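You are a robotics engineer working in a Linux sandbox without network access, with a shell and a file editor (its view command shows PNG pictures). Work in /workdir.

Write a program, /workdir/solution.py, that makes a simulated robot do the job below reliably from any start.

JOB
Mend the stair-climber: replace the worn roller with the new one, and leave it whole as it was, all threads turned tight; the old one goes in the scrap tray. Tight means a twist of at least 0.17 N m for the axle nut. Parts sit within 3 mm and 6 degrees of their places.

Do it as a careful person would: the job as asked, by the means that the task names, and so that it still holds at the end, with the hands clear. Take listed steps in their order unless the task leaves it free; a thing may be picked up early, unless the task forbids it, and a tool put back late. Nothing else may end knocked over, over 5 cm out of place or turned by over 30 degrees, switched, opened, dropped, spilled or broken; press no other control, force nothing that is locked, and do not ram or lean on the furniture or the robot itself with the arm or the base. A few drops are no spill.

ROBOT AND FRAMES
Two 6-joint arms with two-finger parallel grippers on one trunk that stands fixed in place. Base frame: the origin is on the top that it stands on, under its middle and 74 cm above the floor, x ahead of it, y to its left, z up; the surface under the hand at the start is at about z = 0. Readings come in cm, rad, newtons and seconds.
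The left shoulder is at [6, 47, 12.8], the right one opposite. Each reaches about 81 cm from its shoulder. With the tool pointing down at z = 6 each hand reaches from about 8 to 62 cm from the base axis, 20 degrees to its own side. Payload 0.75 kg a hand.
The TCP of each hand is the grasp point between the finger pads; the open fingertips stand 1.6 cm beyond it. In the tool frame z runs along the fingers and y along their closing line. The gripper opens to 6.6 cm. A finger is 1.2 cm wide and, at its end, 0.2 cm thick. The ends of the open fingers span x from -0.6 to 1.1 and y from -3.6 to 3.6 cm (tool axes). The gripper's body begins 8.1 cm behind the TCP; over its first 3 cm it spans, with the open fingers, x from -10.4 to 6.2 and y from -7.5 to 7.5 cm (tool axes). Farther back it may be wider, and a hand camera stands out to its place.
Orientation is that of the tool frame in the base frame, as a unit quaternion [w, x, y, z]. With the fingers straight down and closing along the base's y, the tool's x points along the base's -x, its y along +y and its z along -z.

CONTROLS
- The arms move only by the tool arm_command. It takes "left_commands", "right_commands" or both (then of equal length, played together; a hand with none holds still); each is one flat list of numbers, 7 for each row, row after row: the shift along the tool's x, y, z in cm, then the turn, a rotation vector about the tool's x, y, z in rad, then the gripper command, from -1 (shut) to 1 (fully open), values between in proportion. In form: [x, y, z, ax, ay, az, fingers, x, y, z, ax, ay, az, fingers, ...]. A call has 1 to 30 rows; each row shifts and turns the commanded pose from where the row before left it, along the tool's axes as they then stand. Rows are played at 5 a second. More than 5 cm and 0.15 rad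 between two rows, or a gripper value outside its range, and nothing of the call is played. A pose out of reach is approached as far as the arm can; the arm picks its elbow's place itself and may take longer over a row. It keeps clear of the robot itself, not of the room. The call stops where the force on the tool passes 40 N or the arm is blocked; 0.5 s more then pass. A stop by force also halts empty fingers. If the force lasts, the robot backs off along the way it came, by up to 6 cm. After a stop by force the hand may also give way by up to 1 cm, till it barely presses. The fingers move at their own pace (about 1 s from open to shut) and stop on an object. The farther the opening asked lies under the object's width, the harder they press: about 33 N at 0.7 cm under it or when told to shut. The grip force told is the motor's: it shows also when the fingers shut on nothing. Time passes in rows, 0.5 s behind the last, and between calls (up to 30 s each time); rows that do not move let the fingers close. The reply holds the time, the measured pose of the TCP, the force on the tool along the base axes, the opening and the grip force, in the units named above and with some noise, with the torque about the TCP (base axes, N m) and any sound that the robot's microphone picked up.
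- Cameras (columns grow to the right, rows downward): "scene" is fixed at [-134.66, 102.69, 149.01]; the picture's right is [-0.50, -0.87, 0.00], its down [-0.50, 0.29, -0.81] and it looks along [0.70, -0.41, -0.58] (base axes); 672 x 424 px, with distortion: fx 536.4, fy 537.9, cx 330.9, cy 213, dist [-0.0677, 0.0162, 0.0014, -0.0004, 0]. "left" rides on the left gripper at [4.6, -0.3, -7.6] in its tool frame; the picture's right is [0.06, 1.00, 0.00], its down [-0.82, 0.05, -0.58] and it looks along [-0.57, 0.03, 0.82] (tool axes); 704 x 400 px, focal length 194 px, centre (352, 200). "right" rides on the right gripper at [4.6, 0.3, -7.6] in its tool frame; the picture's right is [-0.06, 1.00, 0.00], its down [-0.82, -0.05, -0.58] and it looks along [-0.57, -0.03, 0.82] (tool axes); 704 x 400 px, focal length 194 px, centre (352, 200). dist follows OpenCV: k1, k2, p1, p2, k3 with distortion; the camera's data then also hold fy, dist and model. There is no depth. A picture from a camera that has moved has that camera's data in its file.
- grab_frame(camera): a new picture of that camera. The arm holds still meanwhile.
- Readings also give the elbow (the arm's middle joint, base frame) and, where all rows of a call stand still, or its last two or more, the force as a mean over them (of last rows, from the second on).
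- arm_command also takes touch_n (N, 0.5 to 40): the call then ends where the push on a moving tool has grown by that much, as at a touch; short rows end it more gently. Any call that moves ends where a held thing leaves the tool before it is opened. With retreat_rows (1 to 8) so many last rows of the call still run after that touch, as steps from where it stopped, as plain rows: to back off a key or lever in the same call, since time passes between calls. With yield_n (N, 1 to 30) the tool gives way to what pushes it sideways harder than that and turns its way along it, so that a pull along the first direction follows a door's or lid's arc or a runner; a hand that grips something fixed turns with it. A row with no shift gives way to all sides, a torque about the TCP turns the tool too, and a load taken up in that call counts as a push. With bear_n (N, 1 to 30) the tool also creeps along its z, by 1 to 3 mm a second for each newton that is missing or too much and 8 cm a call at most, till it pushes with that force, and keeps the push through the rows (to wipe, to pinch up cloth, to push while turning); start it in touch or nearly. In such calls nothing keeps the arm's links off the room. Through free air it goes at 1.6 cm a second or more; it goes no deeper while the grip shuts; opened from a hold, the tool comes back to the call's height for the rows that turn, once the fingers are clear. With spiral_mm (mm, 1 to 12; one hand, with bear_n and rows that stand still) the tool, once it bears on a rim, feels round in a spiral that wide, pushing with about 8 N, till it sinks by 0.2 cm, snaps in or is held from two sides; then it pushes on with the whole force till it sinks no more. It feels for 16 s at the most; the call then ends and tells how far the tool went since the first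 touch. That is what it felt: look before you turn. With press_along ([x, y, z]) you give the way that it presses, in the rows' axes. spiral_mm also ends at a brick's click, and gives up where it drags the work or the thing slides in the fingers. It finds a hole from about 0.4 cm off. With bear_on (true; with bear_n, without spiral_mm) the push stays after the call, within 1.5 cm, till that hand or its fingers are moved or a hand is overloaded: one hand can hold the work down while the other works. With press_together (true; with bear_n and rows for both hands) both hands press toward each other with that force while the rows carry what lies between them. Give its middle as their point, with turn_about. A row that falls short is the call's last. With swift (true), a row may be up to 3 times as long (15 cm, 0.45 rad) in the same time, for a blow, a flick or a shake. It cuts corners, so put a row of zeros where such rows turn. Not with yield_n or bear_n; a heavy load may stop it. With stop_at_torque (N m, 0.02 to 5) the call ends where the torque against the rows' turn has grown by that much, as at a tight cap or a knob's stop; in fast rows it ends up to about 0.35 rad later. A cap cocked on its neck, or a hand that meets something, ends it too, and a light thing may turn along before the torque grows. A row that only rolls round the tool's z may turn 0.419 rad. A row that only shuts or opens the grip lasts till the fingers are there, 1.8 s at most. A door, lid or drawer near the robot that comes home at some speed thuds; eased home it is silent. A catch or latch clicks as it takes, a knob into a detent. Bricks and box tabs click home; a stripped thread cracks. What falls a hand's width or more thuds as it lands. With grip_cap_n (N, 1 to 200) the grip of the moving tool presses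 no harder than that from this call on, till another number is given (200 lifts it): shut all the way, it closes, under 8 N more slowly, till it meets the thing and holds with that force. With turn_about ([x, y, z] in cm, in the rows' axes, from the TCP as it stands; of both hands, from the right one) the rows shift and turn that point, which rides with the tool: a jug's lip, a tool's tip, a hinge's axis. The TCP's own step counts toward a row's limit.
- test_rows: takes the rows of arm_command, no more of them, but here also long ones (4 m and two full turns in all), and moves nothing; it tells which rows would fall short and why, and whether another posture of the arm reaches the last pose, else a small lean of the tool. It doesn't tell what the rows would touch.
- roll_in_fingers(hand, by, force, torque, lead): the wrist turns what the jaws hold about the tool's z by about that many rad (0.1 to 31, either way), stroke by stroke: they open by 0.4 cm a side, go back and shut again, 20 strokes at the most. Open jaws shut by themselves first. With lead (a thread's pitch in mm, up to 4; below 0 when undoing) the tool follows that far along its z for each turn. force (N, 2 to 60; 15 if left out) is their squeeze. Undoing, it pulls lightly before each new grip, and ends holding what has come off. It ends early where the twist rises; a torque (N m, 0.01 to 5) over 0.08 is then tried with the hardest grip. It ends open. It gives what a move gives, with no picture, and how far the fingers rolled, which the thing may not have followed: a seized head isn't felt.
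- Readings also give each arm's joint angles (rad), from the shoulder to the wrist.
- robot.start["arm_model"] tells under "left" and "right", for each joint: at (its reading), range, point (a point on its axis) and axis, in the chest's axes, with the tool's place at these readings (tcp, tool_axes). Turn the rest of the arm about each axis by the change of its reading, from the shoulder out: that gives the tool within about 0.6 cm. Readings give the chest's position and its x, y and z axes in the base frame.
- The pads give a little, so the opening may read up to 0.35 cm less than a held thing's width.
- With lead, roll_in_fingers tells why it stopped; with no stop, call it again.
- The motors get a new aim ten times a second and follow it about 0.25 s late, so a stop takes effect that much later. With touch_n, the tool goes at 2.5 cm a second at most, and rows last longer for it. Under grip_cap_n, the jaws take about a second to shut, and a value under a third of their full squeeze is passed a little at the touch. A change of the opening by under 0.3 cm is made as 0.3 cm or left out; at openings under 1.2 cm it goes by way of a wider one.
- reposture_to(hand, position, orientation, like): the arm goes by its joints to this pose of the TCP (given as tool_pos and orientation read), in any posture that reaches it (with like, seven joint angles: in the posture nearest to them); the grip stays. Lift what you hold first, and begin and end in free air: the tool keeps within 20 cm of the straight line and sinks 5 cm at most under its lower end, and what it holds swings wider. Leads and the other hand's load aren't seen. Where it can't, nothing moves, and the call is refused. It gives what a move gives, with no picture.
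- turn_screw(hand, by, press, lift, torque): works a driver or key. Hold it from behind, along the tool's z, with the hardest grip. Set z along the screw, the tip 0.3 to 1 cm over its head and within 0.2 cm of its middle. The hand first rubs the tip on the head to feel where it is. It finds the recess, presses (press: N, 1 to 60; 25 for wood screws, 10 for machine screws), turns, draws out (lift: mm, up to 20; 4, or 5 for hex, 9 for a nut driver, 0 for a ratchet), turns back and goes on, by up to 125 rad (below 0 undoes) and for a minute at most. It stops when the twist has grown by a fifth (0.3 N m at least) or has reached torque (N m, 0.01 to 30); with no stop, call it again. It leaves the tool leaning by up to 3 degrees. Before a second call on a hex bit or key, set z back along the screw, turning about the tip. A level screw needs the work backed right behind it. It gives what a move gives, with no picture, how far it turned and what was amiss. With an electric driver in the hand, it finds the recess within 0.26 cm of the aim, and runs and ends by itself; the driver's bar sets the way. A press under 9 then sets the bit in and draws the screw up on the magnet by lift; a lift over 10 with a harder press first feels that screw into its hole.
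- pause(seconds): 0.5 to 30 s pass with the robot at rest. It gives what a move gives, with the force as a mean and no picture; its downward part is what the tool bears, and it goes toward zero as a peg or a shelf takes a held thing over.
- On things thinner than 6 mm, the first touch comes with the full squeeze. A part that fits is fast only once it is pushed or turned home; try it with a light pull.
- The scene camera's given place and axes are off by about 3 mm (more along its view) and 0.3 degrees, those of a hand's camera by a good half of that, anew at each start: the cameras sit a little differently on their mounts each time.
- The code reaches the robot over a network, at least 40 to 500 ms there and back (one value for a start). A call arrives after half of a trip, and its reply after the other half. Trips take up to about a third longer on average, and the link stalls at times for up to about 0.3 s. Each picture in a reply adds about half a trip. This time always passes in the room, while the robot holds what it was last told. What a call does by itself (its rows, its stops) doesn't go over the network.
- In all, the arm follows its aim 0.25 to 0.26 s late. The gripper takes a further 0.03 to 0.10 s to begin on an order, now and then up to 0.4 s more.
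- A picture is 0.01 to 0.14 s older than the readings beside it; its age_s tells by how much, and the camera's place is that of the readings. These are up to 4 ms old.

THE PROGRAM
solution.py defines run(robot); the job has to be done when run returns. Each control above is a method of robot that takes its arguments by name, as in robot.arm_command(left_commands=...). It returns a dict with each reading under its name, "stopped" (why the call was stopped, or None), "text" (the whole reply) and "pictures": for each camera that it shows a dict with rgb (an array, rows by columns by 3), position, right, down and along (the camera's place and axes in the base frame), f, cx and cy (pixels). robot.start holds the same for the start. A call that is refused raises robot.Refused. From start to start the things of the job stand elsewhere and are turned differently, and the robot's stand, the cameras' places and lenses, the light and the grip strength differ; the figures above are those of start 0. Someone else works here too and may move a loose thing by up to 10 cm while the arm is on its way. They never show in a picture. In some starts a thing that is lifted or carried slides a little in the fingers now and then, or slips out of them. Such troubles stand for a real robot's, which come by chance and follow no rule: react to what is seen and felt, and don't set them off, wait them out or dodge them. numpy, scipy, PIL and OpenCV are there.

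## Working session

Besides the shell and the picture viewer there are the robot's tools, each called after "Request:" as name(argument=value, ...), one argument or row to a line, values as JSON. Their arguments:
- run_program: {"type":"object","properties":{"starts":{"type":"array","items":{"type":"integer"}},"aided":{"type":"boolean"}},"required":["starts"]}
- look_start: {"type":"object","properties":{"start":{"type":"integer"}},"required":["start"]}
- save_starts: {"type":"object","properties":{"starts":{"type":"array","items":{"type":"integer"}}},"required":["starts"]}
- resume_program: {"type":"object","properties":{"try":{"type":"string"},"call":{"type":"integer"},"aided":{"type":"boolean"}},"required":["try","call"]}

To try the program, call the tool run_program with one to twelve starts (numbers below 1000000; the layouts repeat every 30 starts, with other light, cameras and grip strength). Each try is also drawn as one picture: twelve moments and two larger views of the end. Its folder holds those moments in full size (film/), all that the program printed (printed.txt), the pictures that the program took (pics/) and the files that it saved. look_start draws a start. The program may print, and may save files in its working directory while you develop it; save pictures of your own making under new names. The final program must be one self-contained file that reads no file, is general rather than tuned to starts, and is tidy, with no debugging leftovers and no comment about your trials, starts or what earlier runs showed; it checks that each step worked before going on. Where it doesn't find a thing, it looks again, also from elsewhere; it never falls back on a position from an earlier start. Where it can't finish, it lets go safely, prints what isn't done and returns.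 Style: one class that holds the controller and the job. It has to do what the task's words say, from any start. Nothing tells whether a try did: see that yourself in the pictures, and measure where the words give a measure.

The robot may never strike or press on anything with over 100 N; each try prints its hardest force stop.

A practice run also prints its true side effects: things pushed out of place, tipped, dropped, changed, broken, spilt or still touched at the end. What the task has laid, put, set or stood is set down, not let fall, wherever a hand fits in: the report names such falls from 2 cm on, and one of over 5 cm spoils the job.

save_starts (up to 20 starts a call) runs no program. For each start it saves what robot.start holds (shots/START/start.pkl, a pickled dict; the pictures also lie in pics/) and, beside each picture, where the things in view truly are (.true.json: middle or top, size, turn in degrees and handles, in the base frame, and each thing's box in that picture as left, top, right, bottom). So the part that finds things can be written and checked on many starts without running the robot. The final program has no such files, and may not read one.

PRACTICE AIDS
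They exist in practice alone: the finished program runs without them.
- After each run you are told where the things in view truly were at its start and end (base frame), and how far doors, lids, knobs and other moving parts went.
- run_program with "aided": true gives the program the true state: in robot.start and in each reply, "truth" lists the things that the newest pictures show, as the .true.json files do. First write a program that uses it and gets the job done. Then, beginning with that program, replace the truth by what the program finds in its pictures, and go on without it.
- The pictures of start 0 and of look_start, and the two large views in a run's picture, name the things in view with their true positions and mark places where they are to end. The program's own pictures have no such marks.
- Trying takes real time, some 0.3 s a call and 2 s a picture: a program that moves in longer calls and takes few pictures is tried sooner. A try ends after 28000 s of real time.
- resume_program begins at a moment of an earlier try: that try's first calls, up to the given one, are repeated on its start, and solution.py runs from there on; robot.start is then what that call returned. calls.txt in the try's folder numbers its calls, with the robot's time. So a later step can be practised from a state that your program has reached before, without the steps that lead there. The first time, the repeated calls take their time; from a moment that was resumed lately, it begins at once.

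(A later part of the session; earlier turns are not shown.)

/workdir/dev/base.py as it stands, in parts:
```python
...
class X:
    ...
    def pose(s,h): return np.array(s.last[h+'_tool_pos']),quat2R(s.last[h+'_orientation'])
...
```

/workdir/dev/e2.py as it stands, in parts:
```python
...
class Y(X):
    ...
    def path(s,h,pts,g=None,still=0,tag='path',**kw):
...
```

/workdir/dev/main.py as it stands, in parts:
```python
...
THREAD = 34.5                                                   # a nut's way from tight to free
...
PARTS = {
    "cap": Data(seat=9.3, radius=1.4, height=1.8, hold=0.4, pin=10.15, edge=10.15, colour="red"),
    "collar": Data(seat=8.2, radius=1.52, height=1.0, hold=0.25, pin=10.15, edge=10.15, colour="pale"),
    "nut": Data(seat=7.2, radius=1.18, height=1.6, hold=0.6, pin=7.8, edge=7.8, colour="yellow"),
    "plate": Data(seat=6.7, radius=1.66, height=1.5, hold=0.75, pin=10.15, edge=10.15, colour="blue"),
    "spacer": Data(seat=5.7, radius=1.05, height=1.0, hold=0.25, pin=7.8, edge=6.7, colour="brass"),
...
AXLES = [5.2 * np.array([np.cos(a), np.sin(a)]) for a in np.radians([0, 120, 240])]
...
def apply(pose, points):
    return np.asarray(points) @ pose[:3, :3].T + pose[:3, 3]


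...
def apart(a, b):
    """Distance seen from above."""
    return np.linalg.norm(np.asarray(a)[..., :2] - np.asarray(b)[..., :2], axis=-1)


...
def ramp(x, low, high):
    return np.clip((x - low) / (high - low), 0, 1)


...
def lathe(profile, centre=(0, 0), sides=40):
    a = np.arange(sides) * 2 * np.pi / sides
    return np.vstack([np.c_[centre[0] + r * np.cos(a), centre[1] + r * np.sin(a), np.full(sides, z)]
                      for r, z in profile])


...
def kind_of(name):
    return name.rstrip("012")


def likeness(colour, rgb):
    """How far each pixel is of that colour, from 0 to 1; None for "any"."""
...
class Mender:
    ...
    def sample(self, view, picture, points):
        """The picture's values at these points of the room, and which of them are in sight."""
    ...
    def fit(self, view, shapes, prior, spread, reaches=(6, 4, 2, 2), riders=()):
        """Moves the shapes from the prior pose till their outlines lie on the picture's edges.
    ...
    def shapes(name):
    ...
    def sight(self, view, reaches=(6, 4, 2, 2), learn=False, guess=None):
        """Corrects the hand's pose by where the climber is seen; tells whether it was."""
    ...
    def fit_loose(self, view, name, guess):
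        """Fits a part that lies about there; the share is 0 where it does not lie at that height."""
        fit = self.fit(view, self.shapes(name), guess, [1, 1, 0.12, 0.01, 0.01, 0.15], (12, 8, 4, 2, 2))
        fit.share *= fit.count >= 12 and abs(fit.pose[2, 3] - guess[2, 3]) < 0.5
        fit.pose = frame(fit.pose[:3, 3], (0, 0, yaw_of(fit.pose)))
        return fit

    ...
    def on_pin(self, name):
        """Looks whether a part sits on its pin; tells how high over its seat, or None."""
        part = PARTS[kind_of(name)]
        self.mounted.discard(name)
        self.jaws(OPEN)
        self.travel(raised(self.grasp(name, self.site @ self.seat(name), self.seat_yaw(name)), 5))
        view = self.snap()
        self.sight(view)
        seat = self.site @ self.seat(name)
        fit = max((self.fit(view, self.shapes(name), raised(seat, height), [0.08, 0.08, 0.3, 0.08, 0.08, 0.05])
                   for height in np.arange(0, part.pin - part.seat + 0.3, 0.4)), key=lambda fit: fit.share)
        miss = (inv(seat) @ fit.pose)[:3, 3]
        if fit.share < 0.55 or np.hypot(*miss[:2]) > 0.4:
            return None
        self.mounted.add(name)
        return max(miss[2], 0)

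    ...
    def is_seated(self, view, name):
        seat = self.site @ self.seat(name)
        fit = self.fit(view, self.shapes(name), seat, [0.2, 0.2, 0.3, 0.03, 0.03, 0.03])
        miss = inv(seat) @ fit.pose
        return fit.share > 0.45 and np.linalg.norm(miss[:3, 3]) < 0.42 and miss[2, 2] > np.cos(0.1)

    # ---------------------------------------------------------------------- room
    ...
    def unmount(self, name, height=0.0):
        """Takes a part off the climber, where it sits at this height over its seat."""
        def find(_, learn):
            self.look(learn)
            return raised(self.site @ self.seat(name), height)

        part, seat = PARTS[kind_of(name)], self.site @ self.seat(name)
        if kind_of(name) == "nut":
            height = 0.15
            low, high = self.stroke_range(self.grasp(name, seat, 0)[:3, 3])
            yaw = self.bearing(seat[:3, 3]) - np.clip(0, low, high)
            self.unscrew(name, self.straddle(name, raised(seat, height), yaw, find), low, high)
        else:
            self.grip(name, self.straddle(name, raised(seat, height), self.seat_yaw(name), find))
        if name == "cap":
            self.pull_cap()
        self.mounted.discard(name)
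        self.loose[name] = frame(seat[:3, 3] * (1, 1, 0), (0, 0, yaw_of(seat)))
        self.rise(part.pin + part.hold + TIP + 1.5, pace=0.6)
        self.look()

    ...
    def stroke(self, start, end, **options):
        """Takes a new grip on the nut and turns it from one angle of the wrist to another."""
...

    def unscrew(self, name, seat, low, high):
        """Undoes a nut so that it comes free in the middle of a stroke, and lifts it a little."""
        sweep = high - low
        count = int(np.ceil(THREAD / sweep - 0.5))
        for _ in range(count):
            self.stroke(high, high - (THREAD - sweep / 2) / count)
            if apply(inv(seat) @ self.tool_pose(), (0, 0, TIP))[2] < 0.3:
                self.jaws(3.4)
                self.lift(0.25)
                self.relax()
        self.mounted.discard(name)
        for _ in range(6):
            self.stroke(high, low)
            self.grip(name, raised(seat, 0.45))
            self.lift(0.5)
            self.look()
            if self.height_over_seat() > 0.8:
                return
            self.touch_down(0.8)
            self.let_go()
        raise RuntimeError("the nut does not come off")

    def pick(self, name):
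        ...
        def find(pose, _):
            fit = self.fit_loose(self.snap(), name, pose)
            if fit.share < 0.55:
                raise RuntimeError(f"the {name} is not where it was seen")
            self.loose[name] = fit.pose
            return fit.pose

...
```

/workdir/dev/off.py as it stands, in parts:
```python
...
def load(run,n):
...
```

View /workdir/m.png

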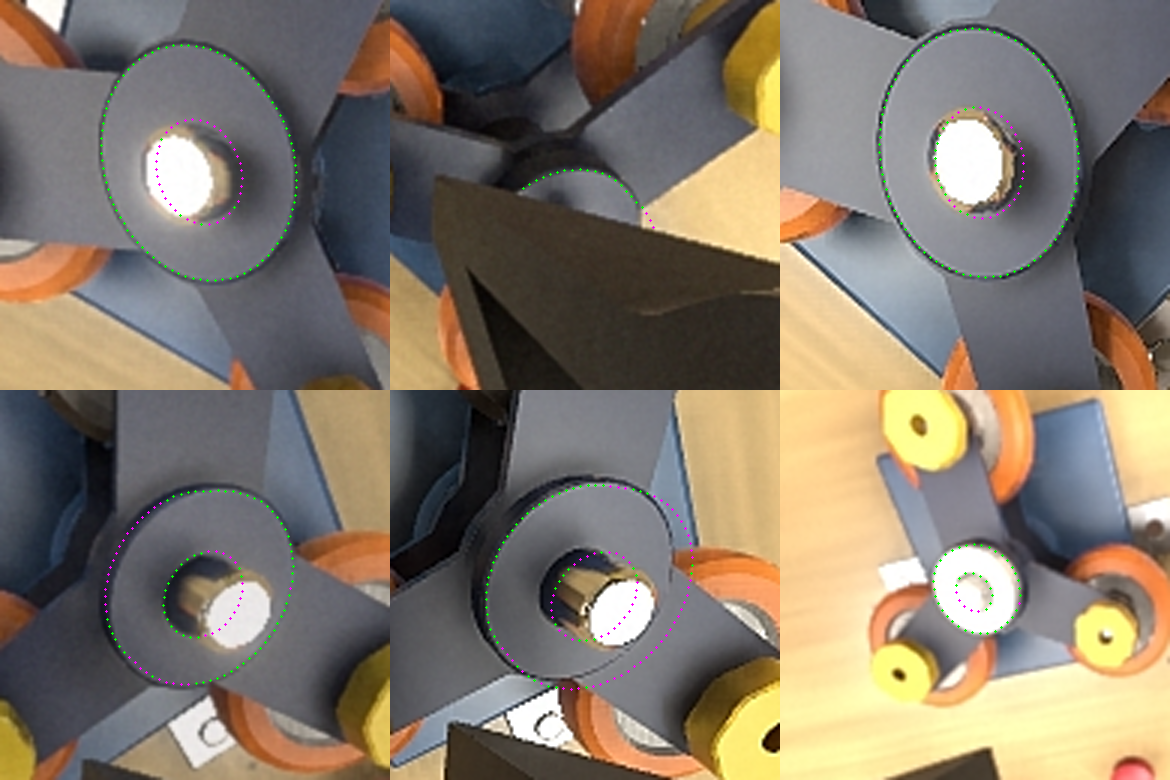

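```bash
cd /workdir/dev; cat > t22.py <<'E'
from off import *
R={}
for d in sorted(glob.glob('/workdir/runs/021_*')+glob.glob('/workdir/runs/019_start[038]')+glob.glob('/workdir/runs/018_*')):
    run=d.split('/')[-1]
    for f in sorted(glob.glob(d+'/v/*.pkl')):
        D=pickle.load(open(f,'rb')); st=D.get('state'); n=int(f[-8:-4]); cam=D['view']['camera']
        if st is None or st['held'] is not None or st['site'] is None or st['tray'] is None: continue
        if apart(cam[:3,3],st['site'][:3,3])>8 or cam[2,3]<17: continue
        if not('plate' in st['mounted'] and 'cap' not in st['mounted']): continue
        there='collar' in st['mounted']
        m,v,_=load(run,n); m.mounted=m.mounted-{'collar'}
        if not m.sight(v): continue
        seat=m.site@m.seat('collar'); f2=m.fit(v,m.shapes('collar'),seat,[0.2,0.2,0.3,0.03,0.03,0.03])
        a,s=m.sample(v,v.image,apply(f2.pose,lathe([(1.15,1.0)]))); b,t=m.sample(v,v.image,apply(m.site,np.vstack([lathe([(0.5,7.2)],0.57*x,8) for x in AXLES])))
        if s.sum()<8 or t.sum()<4: continue
        a,b=np.median(a[s],0),np.median(b[t],0)
        R.setdefault(there,[]).append((a.mean()/b.mean(),a,b,run,n))
for k,l in R.items():
    l.sort(key=lambda x:x[0]*(1 if k else -1)); print(k,len(l))
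    for x in l[:8]: print('  ',round(x[0],2),x[1].round(),x[2].round(),x[3:])
E
time python t22.py
```

```text
True 54
   2.26 [155. 151. 139.] [62. 64. 70.] ('019_start3', 58)
   2.45 [170. 164. 162.] [60. 62. 80.] ('021_start19', 744)
   2.54 [224. 217. 202.] [79. 82. 93.] ('021_start23', 764)
   2.58 [209. 202. 190.] [73. 74. 86.] ('019_start0', 751)
   2.62 [176. 164. 148.] [60. 60. 65.] ('018_start9', 63)
   2.63 [158. 152. 150.] [51. 54. 70.] ('021_start19', 56)
   2.65 [194. 192. 185.] [66. 68. 82.] ('021_start17', 769)
   2.75 [194. 182. 172.] [62. 63. 74.] ('021_start21', 741)
False 141
   1.55 [44. 48. 54.] [27. 29. 38.] ('021_start22', 273)
   1.47 [76. 83. 98.] [50. 54. 70.] ('021_start12', 469)
   1.39 [45. 48. 54.] [30. 32. 44.] ('021_start22', 488)
   1.32 [76. 79. 88.] [56. 58. 70.] ('018_start0', 301)
   1.32 [75. 80. 92.] [54. 59. 74.] ('021_start12', 273)
   1.31 [90. 90. 95.] [66. 65. 78.] ('018_start16', 278)
   1.3 [ 94.  96. 104.] [70. 72. 84.] ('021_start24', 644)
   1.29 [70. 74. 84.] [53. 56. 68.] ('019_start0', 266)
real	0m8.860s
user	0m8.820s
sys	0m0.068s
```

```bash
cd /workdir/dev; diff main_v6.py main.py
grep -n "nut" ../runs/022_start2/log.txt | head -80
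```

```text
621,623c621,622
<             part = PARTS[kind]
<             return [(lathe([(part.radius, 0), (part.radius, 1.0)]), part.colour, True),
<                     (lathe([(0.68, 1.0)]), "any", False)]
---
>             radius = PARTS[kind].radius
>             return [(lathe([(radius, 0), (radius, 1.0)]), "any", True), (lathe([(0.68, 1.0)]), "any", False)]
39:[131] straddle (nut0,[ 32.71 -11.06   7.35],0.93,_) -> [ 32.67 -11.07   7.35] tip [5.19 0.02 7.78] ax [0.  0.1] j6 0.09 lag [-2 33  9 -4  5  2] F [0.5, 1.5, 3.5] Tz 0.03 w 3.89
40:[165] grip (nut0,[ 32.67 -11.07   7.8 ]) -> None tip [5.22 0.08 8.34] ax [0.3 0.7] j6 -2.85 lag [-3 24  5  2  6 -3] F [-2.8, -2.5, -0.3] Tz -0.05 w 2.33 PART [ 0. -0.  6.] [-0.  0.]
41:[168]   held nut0 [ 0.9 -0.1 21.4] [ 0.7 -0.1]
42:[168] unscrew (nut0,[ 32.67 -11.07   7.35],-2.85,2.85) -> None tip [5.25 0.02 9.26] ax [0.5 2. ] j6 -2.85 lag [-2  3  4  2 11 -2] F [9.1, 11.2, 0.5] Tz 0.02 w 2.33 PART [ 1.2  1.  15.3] [-0.1 -1.5]
43:[171]   held nut0 [ 1.  -0.1 21.3] [ 0.8 -0. ]
44:[171] choose_place (nut0) -> ([ 16.  -26.5   0. ],1.12) 
45:[175] DROP ('off', 'nut0') lift 2.5 [ 32.69 -11.38  13.21]
46:[175]   X take_off (nut0,False) RuntimeError('forced drop')
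48:[182] on_pin (nut0) -> 0.73 
50:[194]   X straddle (nut0,[ 32.69 -11.12   7.35],0.93,_) RuntimeError('the fingers did not get around the nut0')
51:[194]   X take_off (nut0,True) RuntimeError('the fingers did not get around the nut0')
53:[198] on_pin (nut0) -> 0.65 
55:[208] straddle (nut0,[ 32.69 -11.11   7.35],0.93,_) -> [ 32.71 -11.07   7.35] tip [5.26 0.05 7.91] ax [0. 0.] j6 0.09 lag [-4 50 17 11  4 -3] F [0.6, 0.3, 4.5] Tz 0.05 w 3.91
57:[212]   X unscrew (nut0,[ 32.71 -11.07   7.35],-2.85,2.85) RuntimeError('stopped in row 13 (right hand): the held thing left the tool; the commanded pose is now the measured one')
58:[212]   X take_off (nut0,True) RuntimeError('stopped in row 13 (right hand): the held thing left the tool; the commanded pose is now the measured one')
60:[218] on_pin (nut0) -> 0.65 
62:[227] straddle (nut0,[ 32.68 -11.05   7.35],0.93,_) -> [ 32.62 -10.96   7.35] tip [5.15 0.17 7.91] ax [-0.2 -0.3] j6 0.09 lag [ -5  37  29   9  -8 -14] F [-0.5, 0.5, 3.8] Tz 0.0 w 3.91
63:[261] grip (nut0,[ 32.62 -10.96   7.8 ]) -> None tip [5.19 0.24 8.03] ax [0.5 0.3] j6 -2.84 lag [ -6  31  17   9   5 -14] F [-2.2, -2.7, -0.1] Tz -0.1 w 2.37 PART [-0.  0.  6.] [-0.  0.]
64:[264]   held nut0 [ 0.2 -0.1 18.5] [0.9 0.1]
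65:[264] unscrew (nut0,[ 32.62 -10.96   7.35],-2.85,2.85) -> None tip [5.18 0.1  8.67] ax [0.4 1.4] j6 -2.84 lag [ -6   7  17  10   4 -13] F [5.6, 6.7, -3.2] Tz 0.03 w 2.37 PART [ 0.2  0.6 12.2] [ 0.3 -0.9]
66:[267]   held nut0 [ 0.2 -0.  18.3] [ 1.3 -0.1]
67:[267] choose_place (nut0) -> ([ 16.  -26.5   0. ],1.12) 
68:[270]   held nut0 [-0.  -0.1 18.6] [ 1.2 -0.1]
70:[281] take_off (nut0,True) -> None 
71:[281] STATE take_offnut0 real 679 clock 503.8
73:[292] straddle (nut1,[24.83 -6.65  7.35],1.13,_) -> [24.85 -6.64  7.35] tip [-2.73  4.31  7.85] ax [-0.1 -0.2] j6 0.09 lag [-10  33  26  32  -1 -16] F [-0.1, -3.5, 2.2] Tz 0.02 w 3.89
74:[326] grip (nut1,[24.85 -6.64  7.8 ]) -> None tip [-2.61  4.21  7.8 ] ax [0.1 0. ] j6 -2.83 lag [-13  24  21  24   7 -17] F [0.8, 4.7, 2.6] Tz 0.04 w 2.33 PART [ 1.2 -1.   6. ] [-0. -0.]
75:[329]   held nut1 [ 3.9 -0.1 16.1] [-0.   0.1]
76:[329] unscrew (nut1,[24.85 -6.64  7.35],-2.85,2.85) -> None tip [-2.74  4.07  8.26] ax [ 0.2 -0.1] j6 -2.83 lag [-11  -2  21  22   1 -15] F [0.2, 1.2, -5.1] Tz -0.04 w 2.33 PART [-0.3 -0.6 10.5] [-0.2 -0. ]
77:[332]   held nut1 [ 3.8 -0.1 16.3] [-0.1  0.1]
78:[332] choose_place (nut1) -> ([16.5 -4.   0. ],1.33) 
79:[336] DROP ('off', 'nut1') lift 2.5 [24.88 -6.85 12.91]
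80:[336]   X take_off (nut1,False) RuntimeError('forced drop')
82:[342] on_pin (nut1) -> 0.65 
84:[356]   X straddle (nut1,[25.11 -6.52  7.35],1.13,_) RuntimeError('the fingers did not get around the nut1')
85:[356]   X take_off (nut1,True) RuntimeError('the fingers did not get around the nut1')
87:[360] on_pin (nut1) -> 0.75 
89:[370] straddle (nut1,[25.12 -6.51  7.35],1.13,_) -> [25.13 -6.51  7.35] tip [-2.47  4.48  7.86] ax [ 0.1 -0.2] j6 0.10 lag [-13  56  33  18  -5 -19] F [0.9, 2.3, 4.8] Tz 0.04 w 3.89
91:[374]   X unscrew (nut1,[25.13 -6.51  7.35],-2.85,2.85) RuntimeError('stopped in row 7 (right hand): the force on the tool passed its limit at 40 N')
92:[374]   X take_off (nut1,True) RuntimeError('stopped in row 7 (right hand): the force on the tool passed its limit at 40 N')
94:[380] on_pin (nut1) -> 0.75 
96:[393]   X straddle (nut1,[25.17 -6.46  7.35],1.13,_) RuntimeError('the fingers did not get around the nut1')
97:[393]   X take_off (nut1,True) RuntimeError('the fingers did not get around the nut1')
99:[397] on_pin (nut1) -> 0.73 
101:[407] straddle (nut1,[25.18 -6.37  7.35],1.13,_) -> [25.18 -6.37  7.35] tip [-2.33  4.62  7.93] ax [-0.  -0.1] j6 0.09 lag [ -3  59  25  23  13 -23] F [0.3, 0.4, 2.6] Tz 0.0 w 3.89
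102:[441] grip (nut1,[25.18 -6.37  7.8 ]) -> None tip [-2.39  4.65  8.09] ax [0.2 0. ] j6 -2.82 lag [ -9  47  20  24  15 -28] F [-2.5, -3.0, 0.0] Tz -0.03 w 2.37 PART [-0.2  0.2  6. ] [-0. -0.]
103:[444]   held nut1 [ 0.1 -0.1 18.9] [ 0.3 -0.1]
104:[444] unscrew (nut1,[25.18 -6.37  7.35],-2.85,2.85) -> None tip [-2.41  4.66  8.76] ax [0.2 0.7] j6 -2.83 lag [ -8  26  14  24  21 -24] F [5.9, 12.2, 0.3] Tz 0.03 w 2.37 PART [ 0.3  0.8 12.7] [-0.1 -0.3]
105:[447]   held nut1 [ 0.1 -0.1 19. ] [ 0.5 -0.2]
106:[447] choose_place (nut1) -> ([16.5 -4.   0. ],1.33) 
107:[450]   held nut1 [-0.1 -0.1 18.9] [ 0.8 -0.2]
109:[461] take_off (nut1,True) -> None 
110:[461] STATE take_offnut1 real 1158 clock 841.0
112:[470] straddle (nut2,[ 24.77 -15.42   7.35],1.03,_) -> [ 24.72 -15.41   7.35] tip [-2.63 -4.49  7.98] ax [ 0.1 -0.3] j6 0.09 lag [ -9  59   6   9  23 -14] F [-2.9, -5.5, -0.1] Tz -0.01 w 3.82
113:[499] grip (nut2,[ 24.72 -15.41   7.8 ]) -> None tip [-2.43 -4.41  7.98] ax [ 0.4 -0.2] j6 -2.83 lag [ -7  56  10  12  27 -22] F [0.2, -0.8, 3.3] Tz 0.04 w 2.31 PART [ 1.  -0.9  6. ] [-0. -0.]
114:[501]   held nut2 [-0.8 -0.1 17.9] [0.5 0.1]
115:[501] unscrew (nut2,[ 24.72 -15.41   7.35],-2.85,2.85) -> None tip [-2.42 -4.29  8.71] ax [0.3 0.5] j6 -2.83 lag [ -7  36   9  13  29 -16] F [3.1, 6.6, -2.1] Tz -0.04 w 2.31 PART [ 0.4  1.1 13.2] [ 0.1 -0.2]
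116:[504]   held nut2 [-1.  -0.1 18.2] [ 0.8 -0.1]
117:[504] choose_place (nut2) -> ([ 35.5 -21.5   0. ],0.71) 
118:[508] DROP ('off', 'nut2') lift 2.5 [ 24.8  -15.41  13.16]
119:[508]   X take_off (nut2,False) RuntimeError('forced drop')
121:[514] on_pin (nut2) -> 0.76 
123:[525]   X straddle (nut2,[ 24.84 -15.47   7.35],1.03,_) RuntimeError('the fingers did not get around the nut2')
124:[525]   X take_off (nut2,True) RuntimeError('the fingers did not get around the nut2')
126:[529] on_pin (nut2) -> 0.73 
128:[541]   X straddle (nut2,[ 24.81 -15.53   7.35],1.03,_) RuntimeError('the fingers did not get around the nut2')
129:[541]   X take_off (nut2,True) RuntimeError('the fingers did not get around the nut2')
131:[545] on_pin (nut2) -> 0.74 
133:[555] straddle (nut2,[ 24.79 -15.6    7.35],1.03,_) -> [ 24.72 -15.65   7.35] tip [-2.6  -4.52  7.69] ax [-0.1  0.6] j6 0.08 lag [-10  72  26  15  18 -27] F [0.2, 0.3, 2.4] Tz -0.02 w 3.91
135:[559]   X unscrew (nut2,[ 24.72 -15.65   7.35],-2.85,2.85) RuntimeError('stopped in row 6 (right hand): the held thing left the tool; the commanded pose is now the measured one')
136:[559]   X take_off (nut2,True) RuntimeError('stopped in row 6 (right hand): the held thing left the tool; the commanded pose is now the measured one')
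138:[565] on_pin (nut2) -> 0.51 
140:[575] straddle (nut2,[ 24.85 -15.72   7.35],1.03,_) -> [ 24.82 -15.8    7.35] tip [-2.45 -4.67  7.72] ax [0.3 0.5] j6 0.07 lag [-11  75  19  10  13 -21] F [1.5, 1.2, 3.3] Tz 0.02 w 3.86
141:[608] grip (nut2,[ 24.82 -15.8    7.8 ]) -> None tip [-2.43 -4.62  8.07] ax [0.9 0.8] j6 -2.82 lag [-12  69  13  12  14 -27] F [0.1, 1.3, 1.8] Tz -0.09 w 2.33 PART [-0.3  0.3  6. ] [-0. -0.]
142:[610]   held nut2 [-1.9 -0.2 21.6] [ 0.1 -0.3]
143:[610] unscrew (nut2,[ 24.82 -15.8    7.35],-2.85,2.85) -> None tip [-2.22 -4.57  8.83] ax [-0.3  0.3] j6 -2.83 lag [-12  51  11  13  19 -24] F [3.7, 7.6, -0.3] Tz 0.03 w 2.33 PART [ 0.7 -0.1 10.8] [ 0.2 -0.1]
144:[613]   held nut2 [-2.1 -0.1 21.9] [ 0.1 -0.4]
145:[613] choose_place (nut2) -> ([ 35.5 -21.5   0. ],0.71) 
146:[617]   held nut2 [-2.6 -0.1 21.7] [ 0.  -0.5]
148:[629] take_off (nut2,True) -> None 
```

```bash
cd /workdir/dev; python - <<'E'
s=open('main.py').read()
def rep(a,b):
    global s
    assert s.count(a)==1,(s.count(a),a)
    s=s.replace(a,b)
rep('''        if fit.share < 0.55 or np.hypot(*miss[:2]) > 0.4:
            return None
''','''        if fit.share < 0.55 or np.hypot(*miss[:2]) > 0.4 or not self.shows_top(view, name, fit.pose):
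            return None
''')
rep('''        return fit.share > 0.45 and np.linalg.norm(miss[:3, 3]) < 0.42 and miss[2, 2] > np.cos(0.1)
''','''        return (fit.share > 0.45 and np.linalg.norm(miss[:3, 3]) < 0.42 and miss[2, 2] > np.cos(0.1)
                and self.shows_top(view, name, fit.pose))

    def shows_top(self, view, name, pose):
        """Tells the collar and the spacer by their colour from what lies under them, whose outline is alike."""
        if name not in ("collar", "spacer"):
            return True
        top, seen = self.sample(view, view.image, apply(pose, lathe([(0.77 * PARTS[name].radius, 1.0)])))
        if name == "spacer":
            return (likeness("brass", top) * seen).sum() > 0.3 * seen.sum()
        arms = np.vstack([lathe([(0.5, 7.2)], 0.57 * axle, 8) for axle in AXLES])
        plate, clear = self.sample(view, view.image, apply(self.site, arms))
        return seen.any() and clear.any() and np.median(top[seen]) > min(1.85 * np.median(plate[clear]), 235)
''')
rep('''            if fit.share < 0.55:
                raise RuntimeError(f"the {name} is not where it was seen")
''','''            if fit.share < (0.4 if apart(fit.pose[:3, 3], pose[:3, 3]) < 0.25 else 0.55):
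                raise RuntimeError(f"the {name} is not where it was seen")
''')
rep('''        part, seat = PARTS[kind_of(name)], self.site @ self.seat(name)
        if kind_of(name) == "nut":
            height = 0.15
            low, high''','''        part, seat = PARTS[kind_of(name)], self.site @ self.seat(name)
        if height > 0.3:
            self.mounted.discard(name)
        if kind_of(name) == "nut":
            way, height = THREAD * ramp(height, 0.6, 0.15), 0.15
            low, high''')
rep('''yaw, find), low, high)''','''yaw, find), low, high, way)''')
rep('''    def unscrew(self, name, seat, low, high):
        """Undoes a nut so that it comes free in the middle of a stroke, and lifts it a little."""
        sweep = high - low
        count = int(np.ceil(THREAD / sweep - 0.5))
        for _ in range(count):
            self.stroke(high, high - (THREAD - sweep / 2) / count)''','''    def unscrew(self, name, seat, low, high, way):
        """Undoes a nut that has this way to go, so that it comes free in the middle of a stroke, and lifts it."""
        sweep = high - low
        count = int(np.ceil(way / sweep - 0.5))
        for _ in range(count):
            self.stroke(high, high - (way - sweep / 2) / count)''')
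open('main.py','w').write(s)
E
cat > t23.py <<'E'
from off import *
R={}
for d in sorted(glob.glob('/workdir/runs/021_*')+glob.glob('/workdir/runs/019_start[038]')+glob.glob('/workdir/runs/018_*')):
    run=d.split('/')[-1]
    for f in sorted(glob.glob(d+'/v/*.pkl')):
        D=pickle.load(open(f,'rb')); st=D.get('state'); n=int(f[-8:-4]); cam=D['view']['camera']
        if st is None or st['held'] is not None or st['site'] is None or st['tray'] is None: continue
        if apart(cam[:3,3],st['site'][:3,3])>11 or cam[2,3]<17: continue
        for name,cond in (('spacer',{'roller','worn'}&st['mounted'] and 'plate' not in st['mounted']),('collar','plate' in st['mounted'] and 'cap' not in st['mounted'])):
            if not cond: continue
            there=name in st['mounted']
            if name=='collar' and apart(cam[:3,3],st['site'][:3,3])>6: continue
            m,v,_=load(run,n); m.mounted=m.mounted-{name}
            if not m.sight(v): continue
            R.setdefault((name,there),[]).append((bool(m.is_seated(v,name)),run[-2:],n))
for k,l in R.items(): print(k,len(l),[x for x in l if x[0]!=k[1]])
# loose fits on bare wood
rng=np.random.default_rng(0)
for name in ('spacer','collar'):
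    S=[]
    for run,n,kind in pickle.load(open(f'cases_{name}.pkl','rb')):
        if kind!='loose': continue
        m,v,_=load(run,n); f=m.fit_loose(v,name,m.loose[name]); S.append((f.share,apart(f.pose[:3,3],m.loose[name][:3,3]),run[2:3]+run[-2:],n))
    print(name,len(S),[(round(a,2),round(b,2),c,d) for a,b,c,d in sorted(S)[:14]])
E
python t23.py
```

```text
('collar', True) 54 []
('collar', False) 134 []
('spacer', True) 33 []
('spacer', False) 15 []
spacer 76 [(np.float64(0.0), np.float64(0.07), '122', 340), (np.float64(0.0), np.float64(0.96), '210', 430), (np.float64(0.59), np.float64(0.05), '112', 361), (np.float64(0.6), np.float64(0.06), '117', 357), (np.float64(0.63), np.float64(0.03), '121', 362), (np.float64(0.64), np.float64(0.11), '117', 363), (np.float64(0.68), np.float64(0.2), '210', 495), (np.float64(0.68), np.float64(0.05), '9t8', 400), (np.float64(0.68), np.float64(0.18), '113', 371), (np.float64(0.68), np.float64(0.24), '210', 510), (np.float64(0.71), np.float64(0.04), '125', 412), (np.float64(0.73), np.float64(0.04), '123', 412), (np.float64(0.74), np.float64(0.06), '9t8', 394), (np.float64(0.74), np.float64(0.23), '210', 474)]
collar 85 [(0.0, np.float64(0.0), '118', 591), (0.0, np.float64(0.0), '123', 359), (0.0, np.float64(0.0), '118', 586), (0.0, np.float64(0.0), '123', 365), (np.float64(0.0), np.float64(0.14), '120', 712), (np.float64(0.0), np.float64(0.23), '9t8', 800), (np.float64(0.73), np.float64(0.06), '112', 405), (np.float64(0.75), np.float64(0.1), '9t1', 589), (np.float64(0.76), np.float64(0.04), '112', 361), (np.float64(0.77), np.float64(0.1), '123', 141), (np.float64(0.77), np.float64(0.11), '9t1', 583), (np.float64(0.77), np.float64(0.01), '9t1', 209), (np.float64(0.78), np.float64(0.34), '123', 727), (np.float64(0.78), np.float64(0.13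), '118', 226)]
```

```bash
cd /workdir; python -c "import sys; sys.path.insert(0,'dev'); import main" && cat dev/main.py dev/wrap.py > solution.py && cp dev/main.py dev/main_v7.py; grep -c shows_top solution.py
```

```text
3
```

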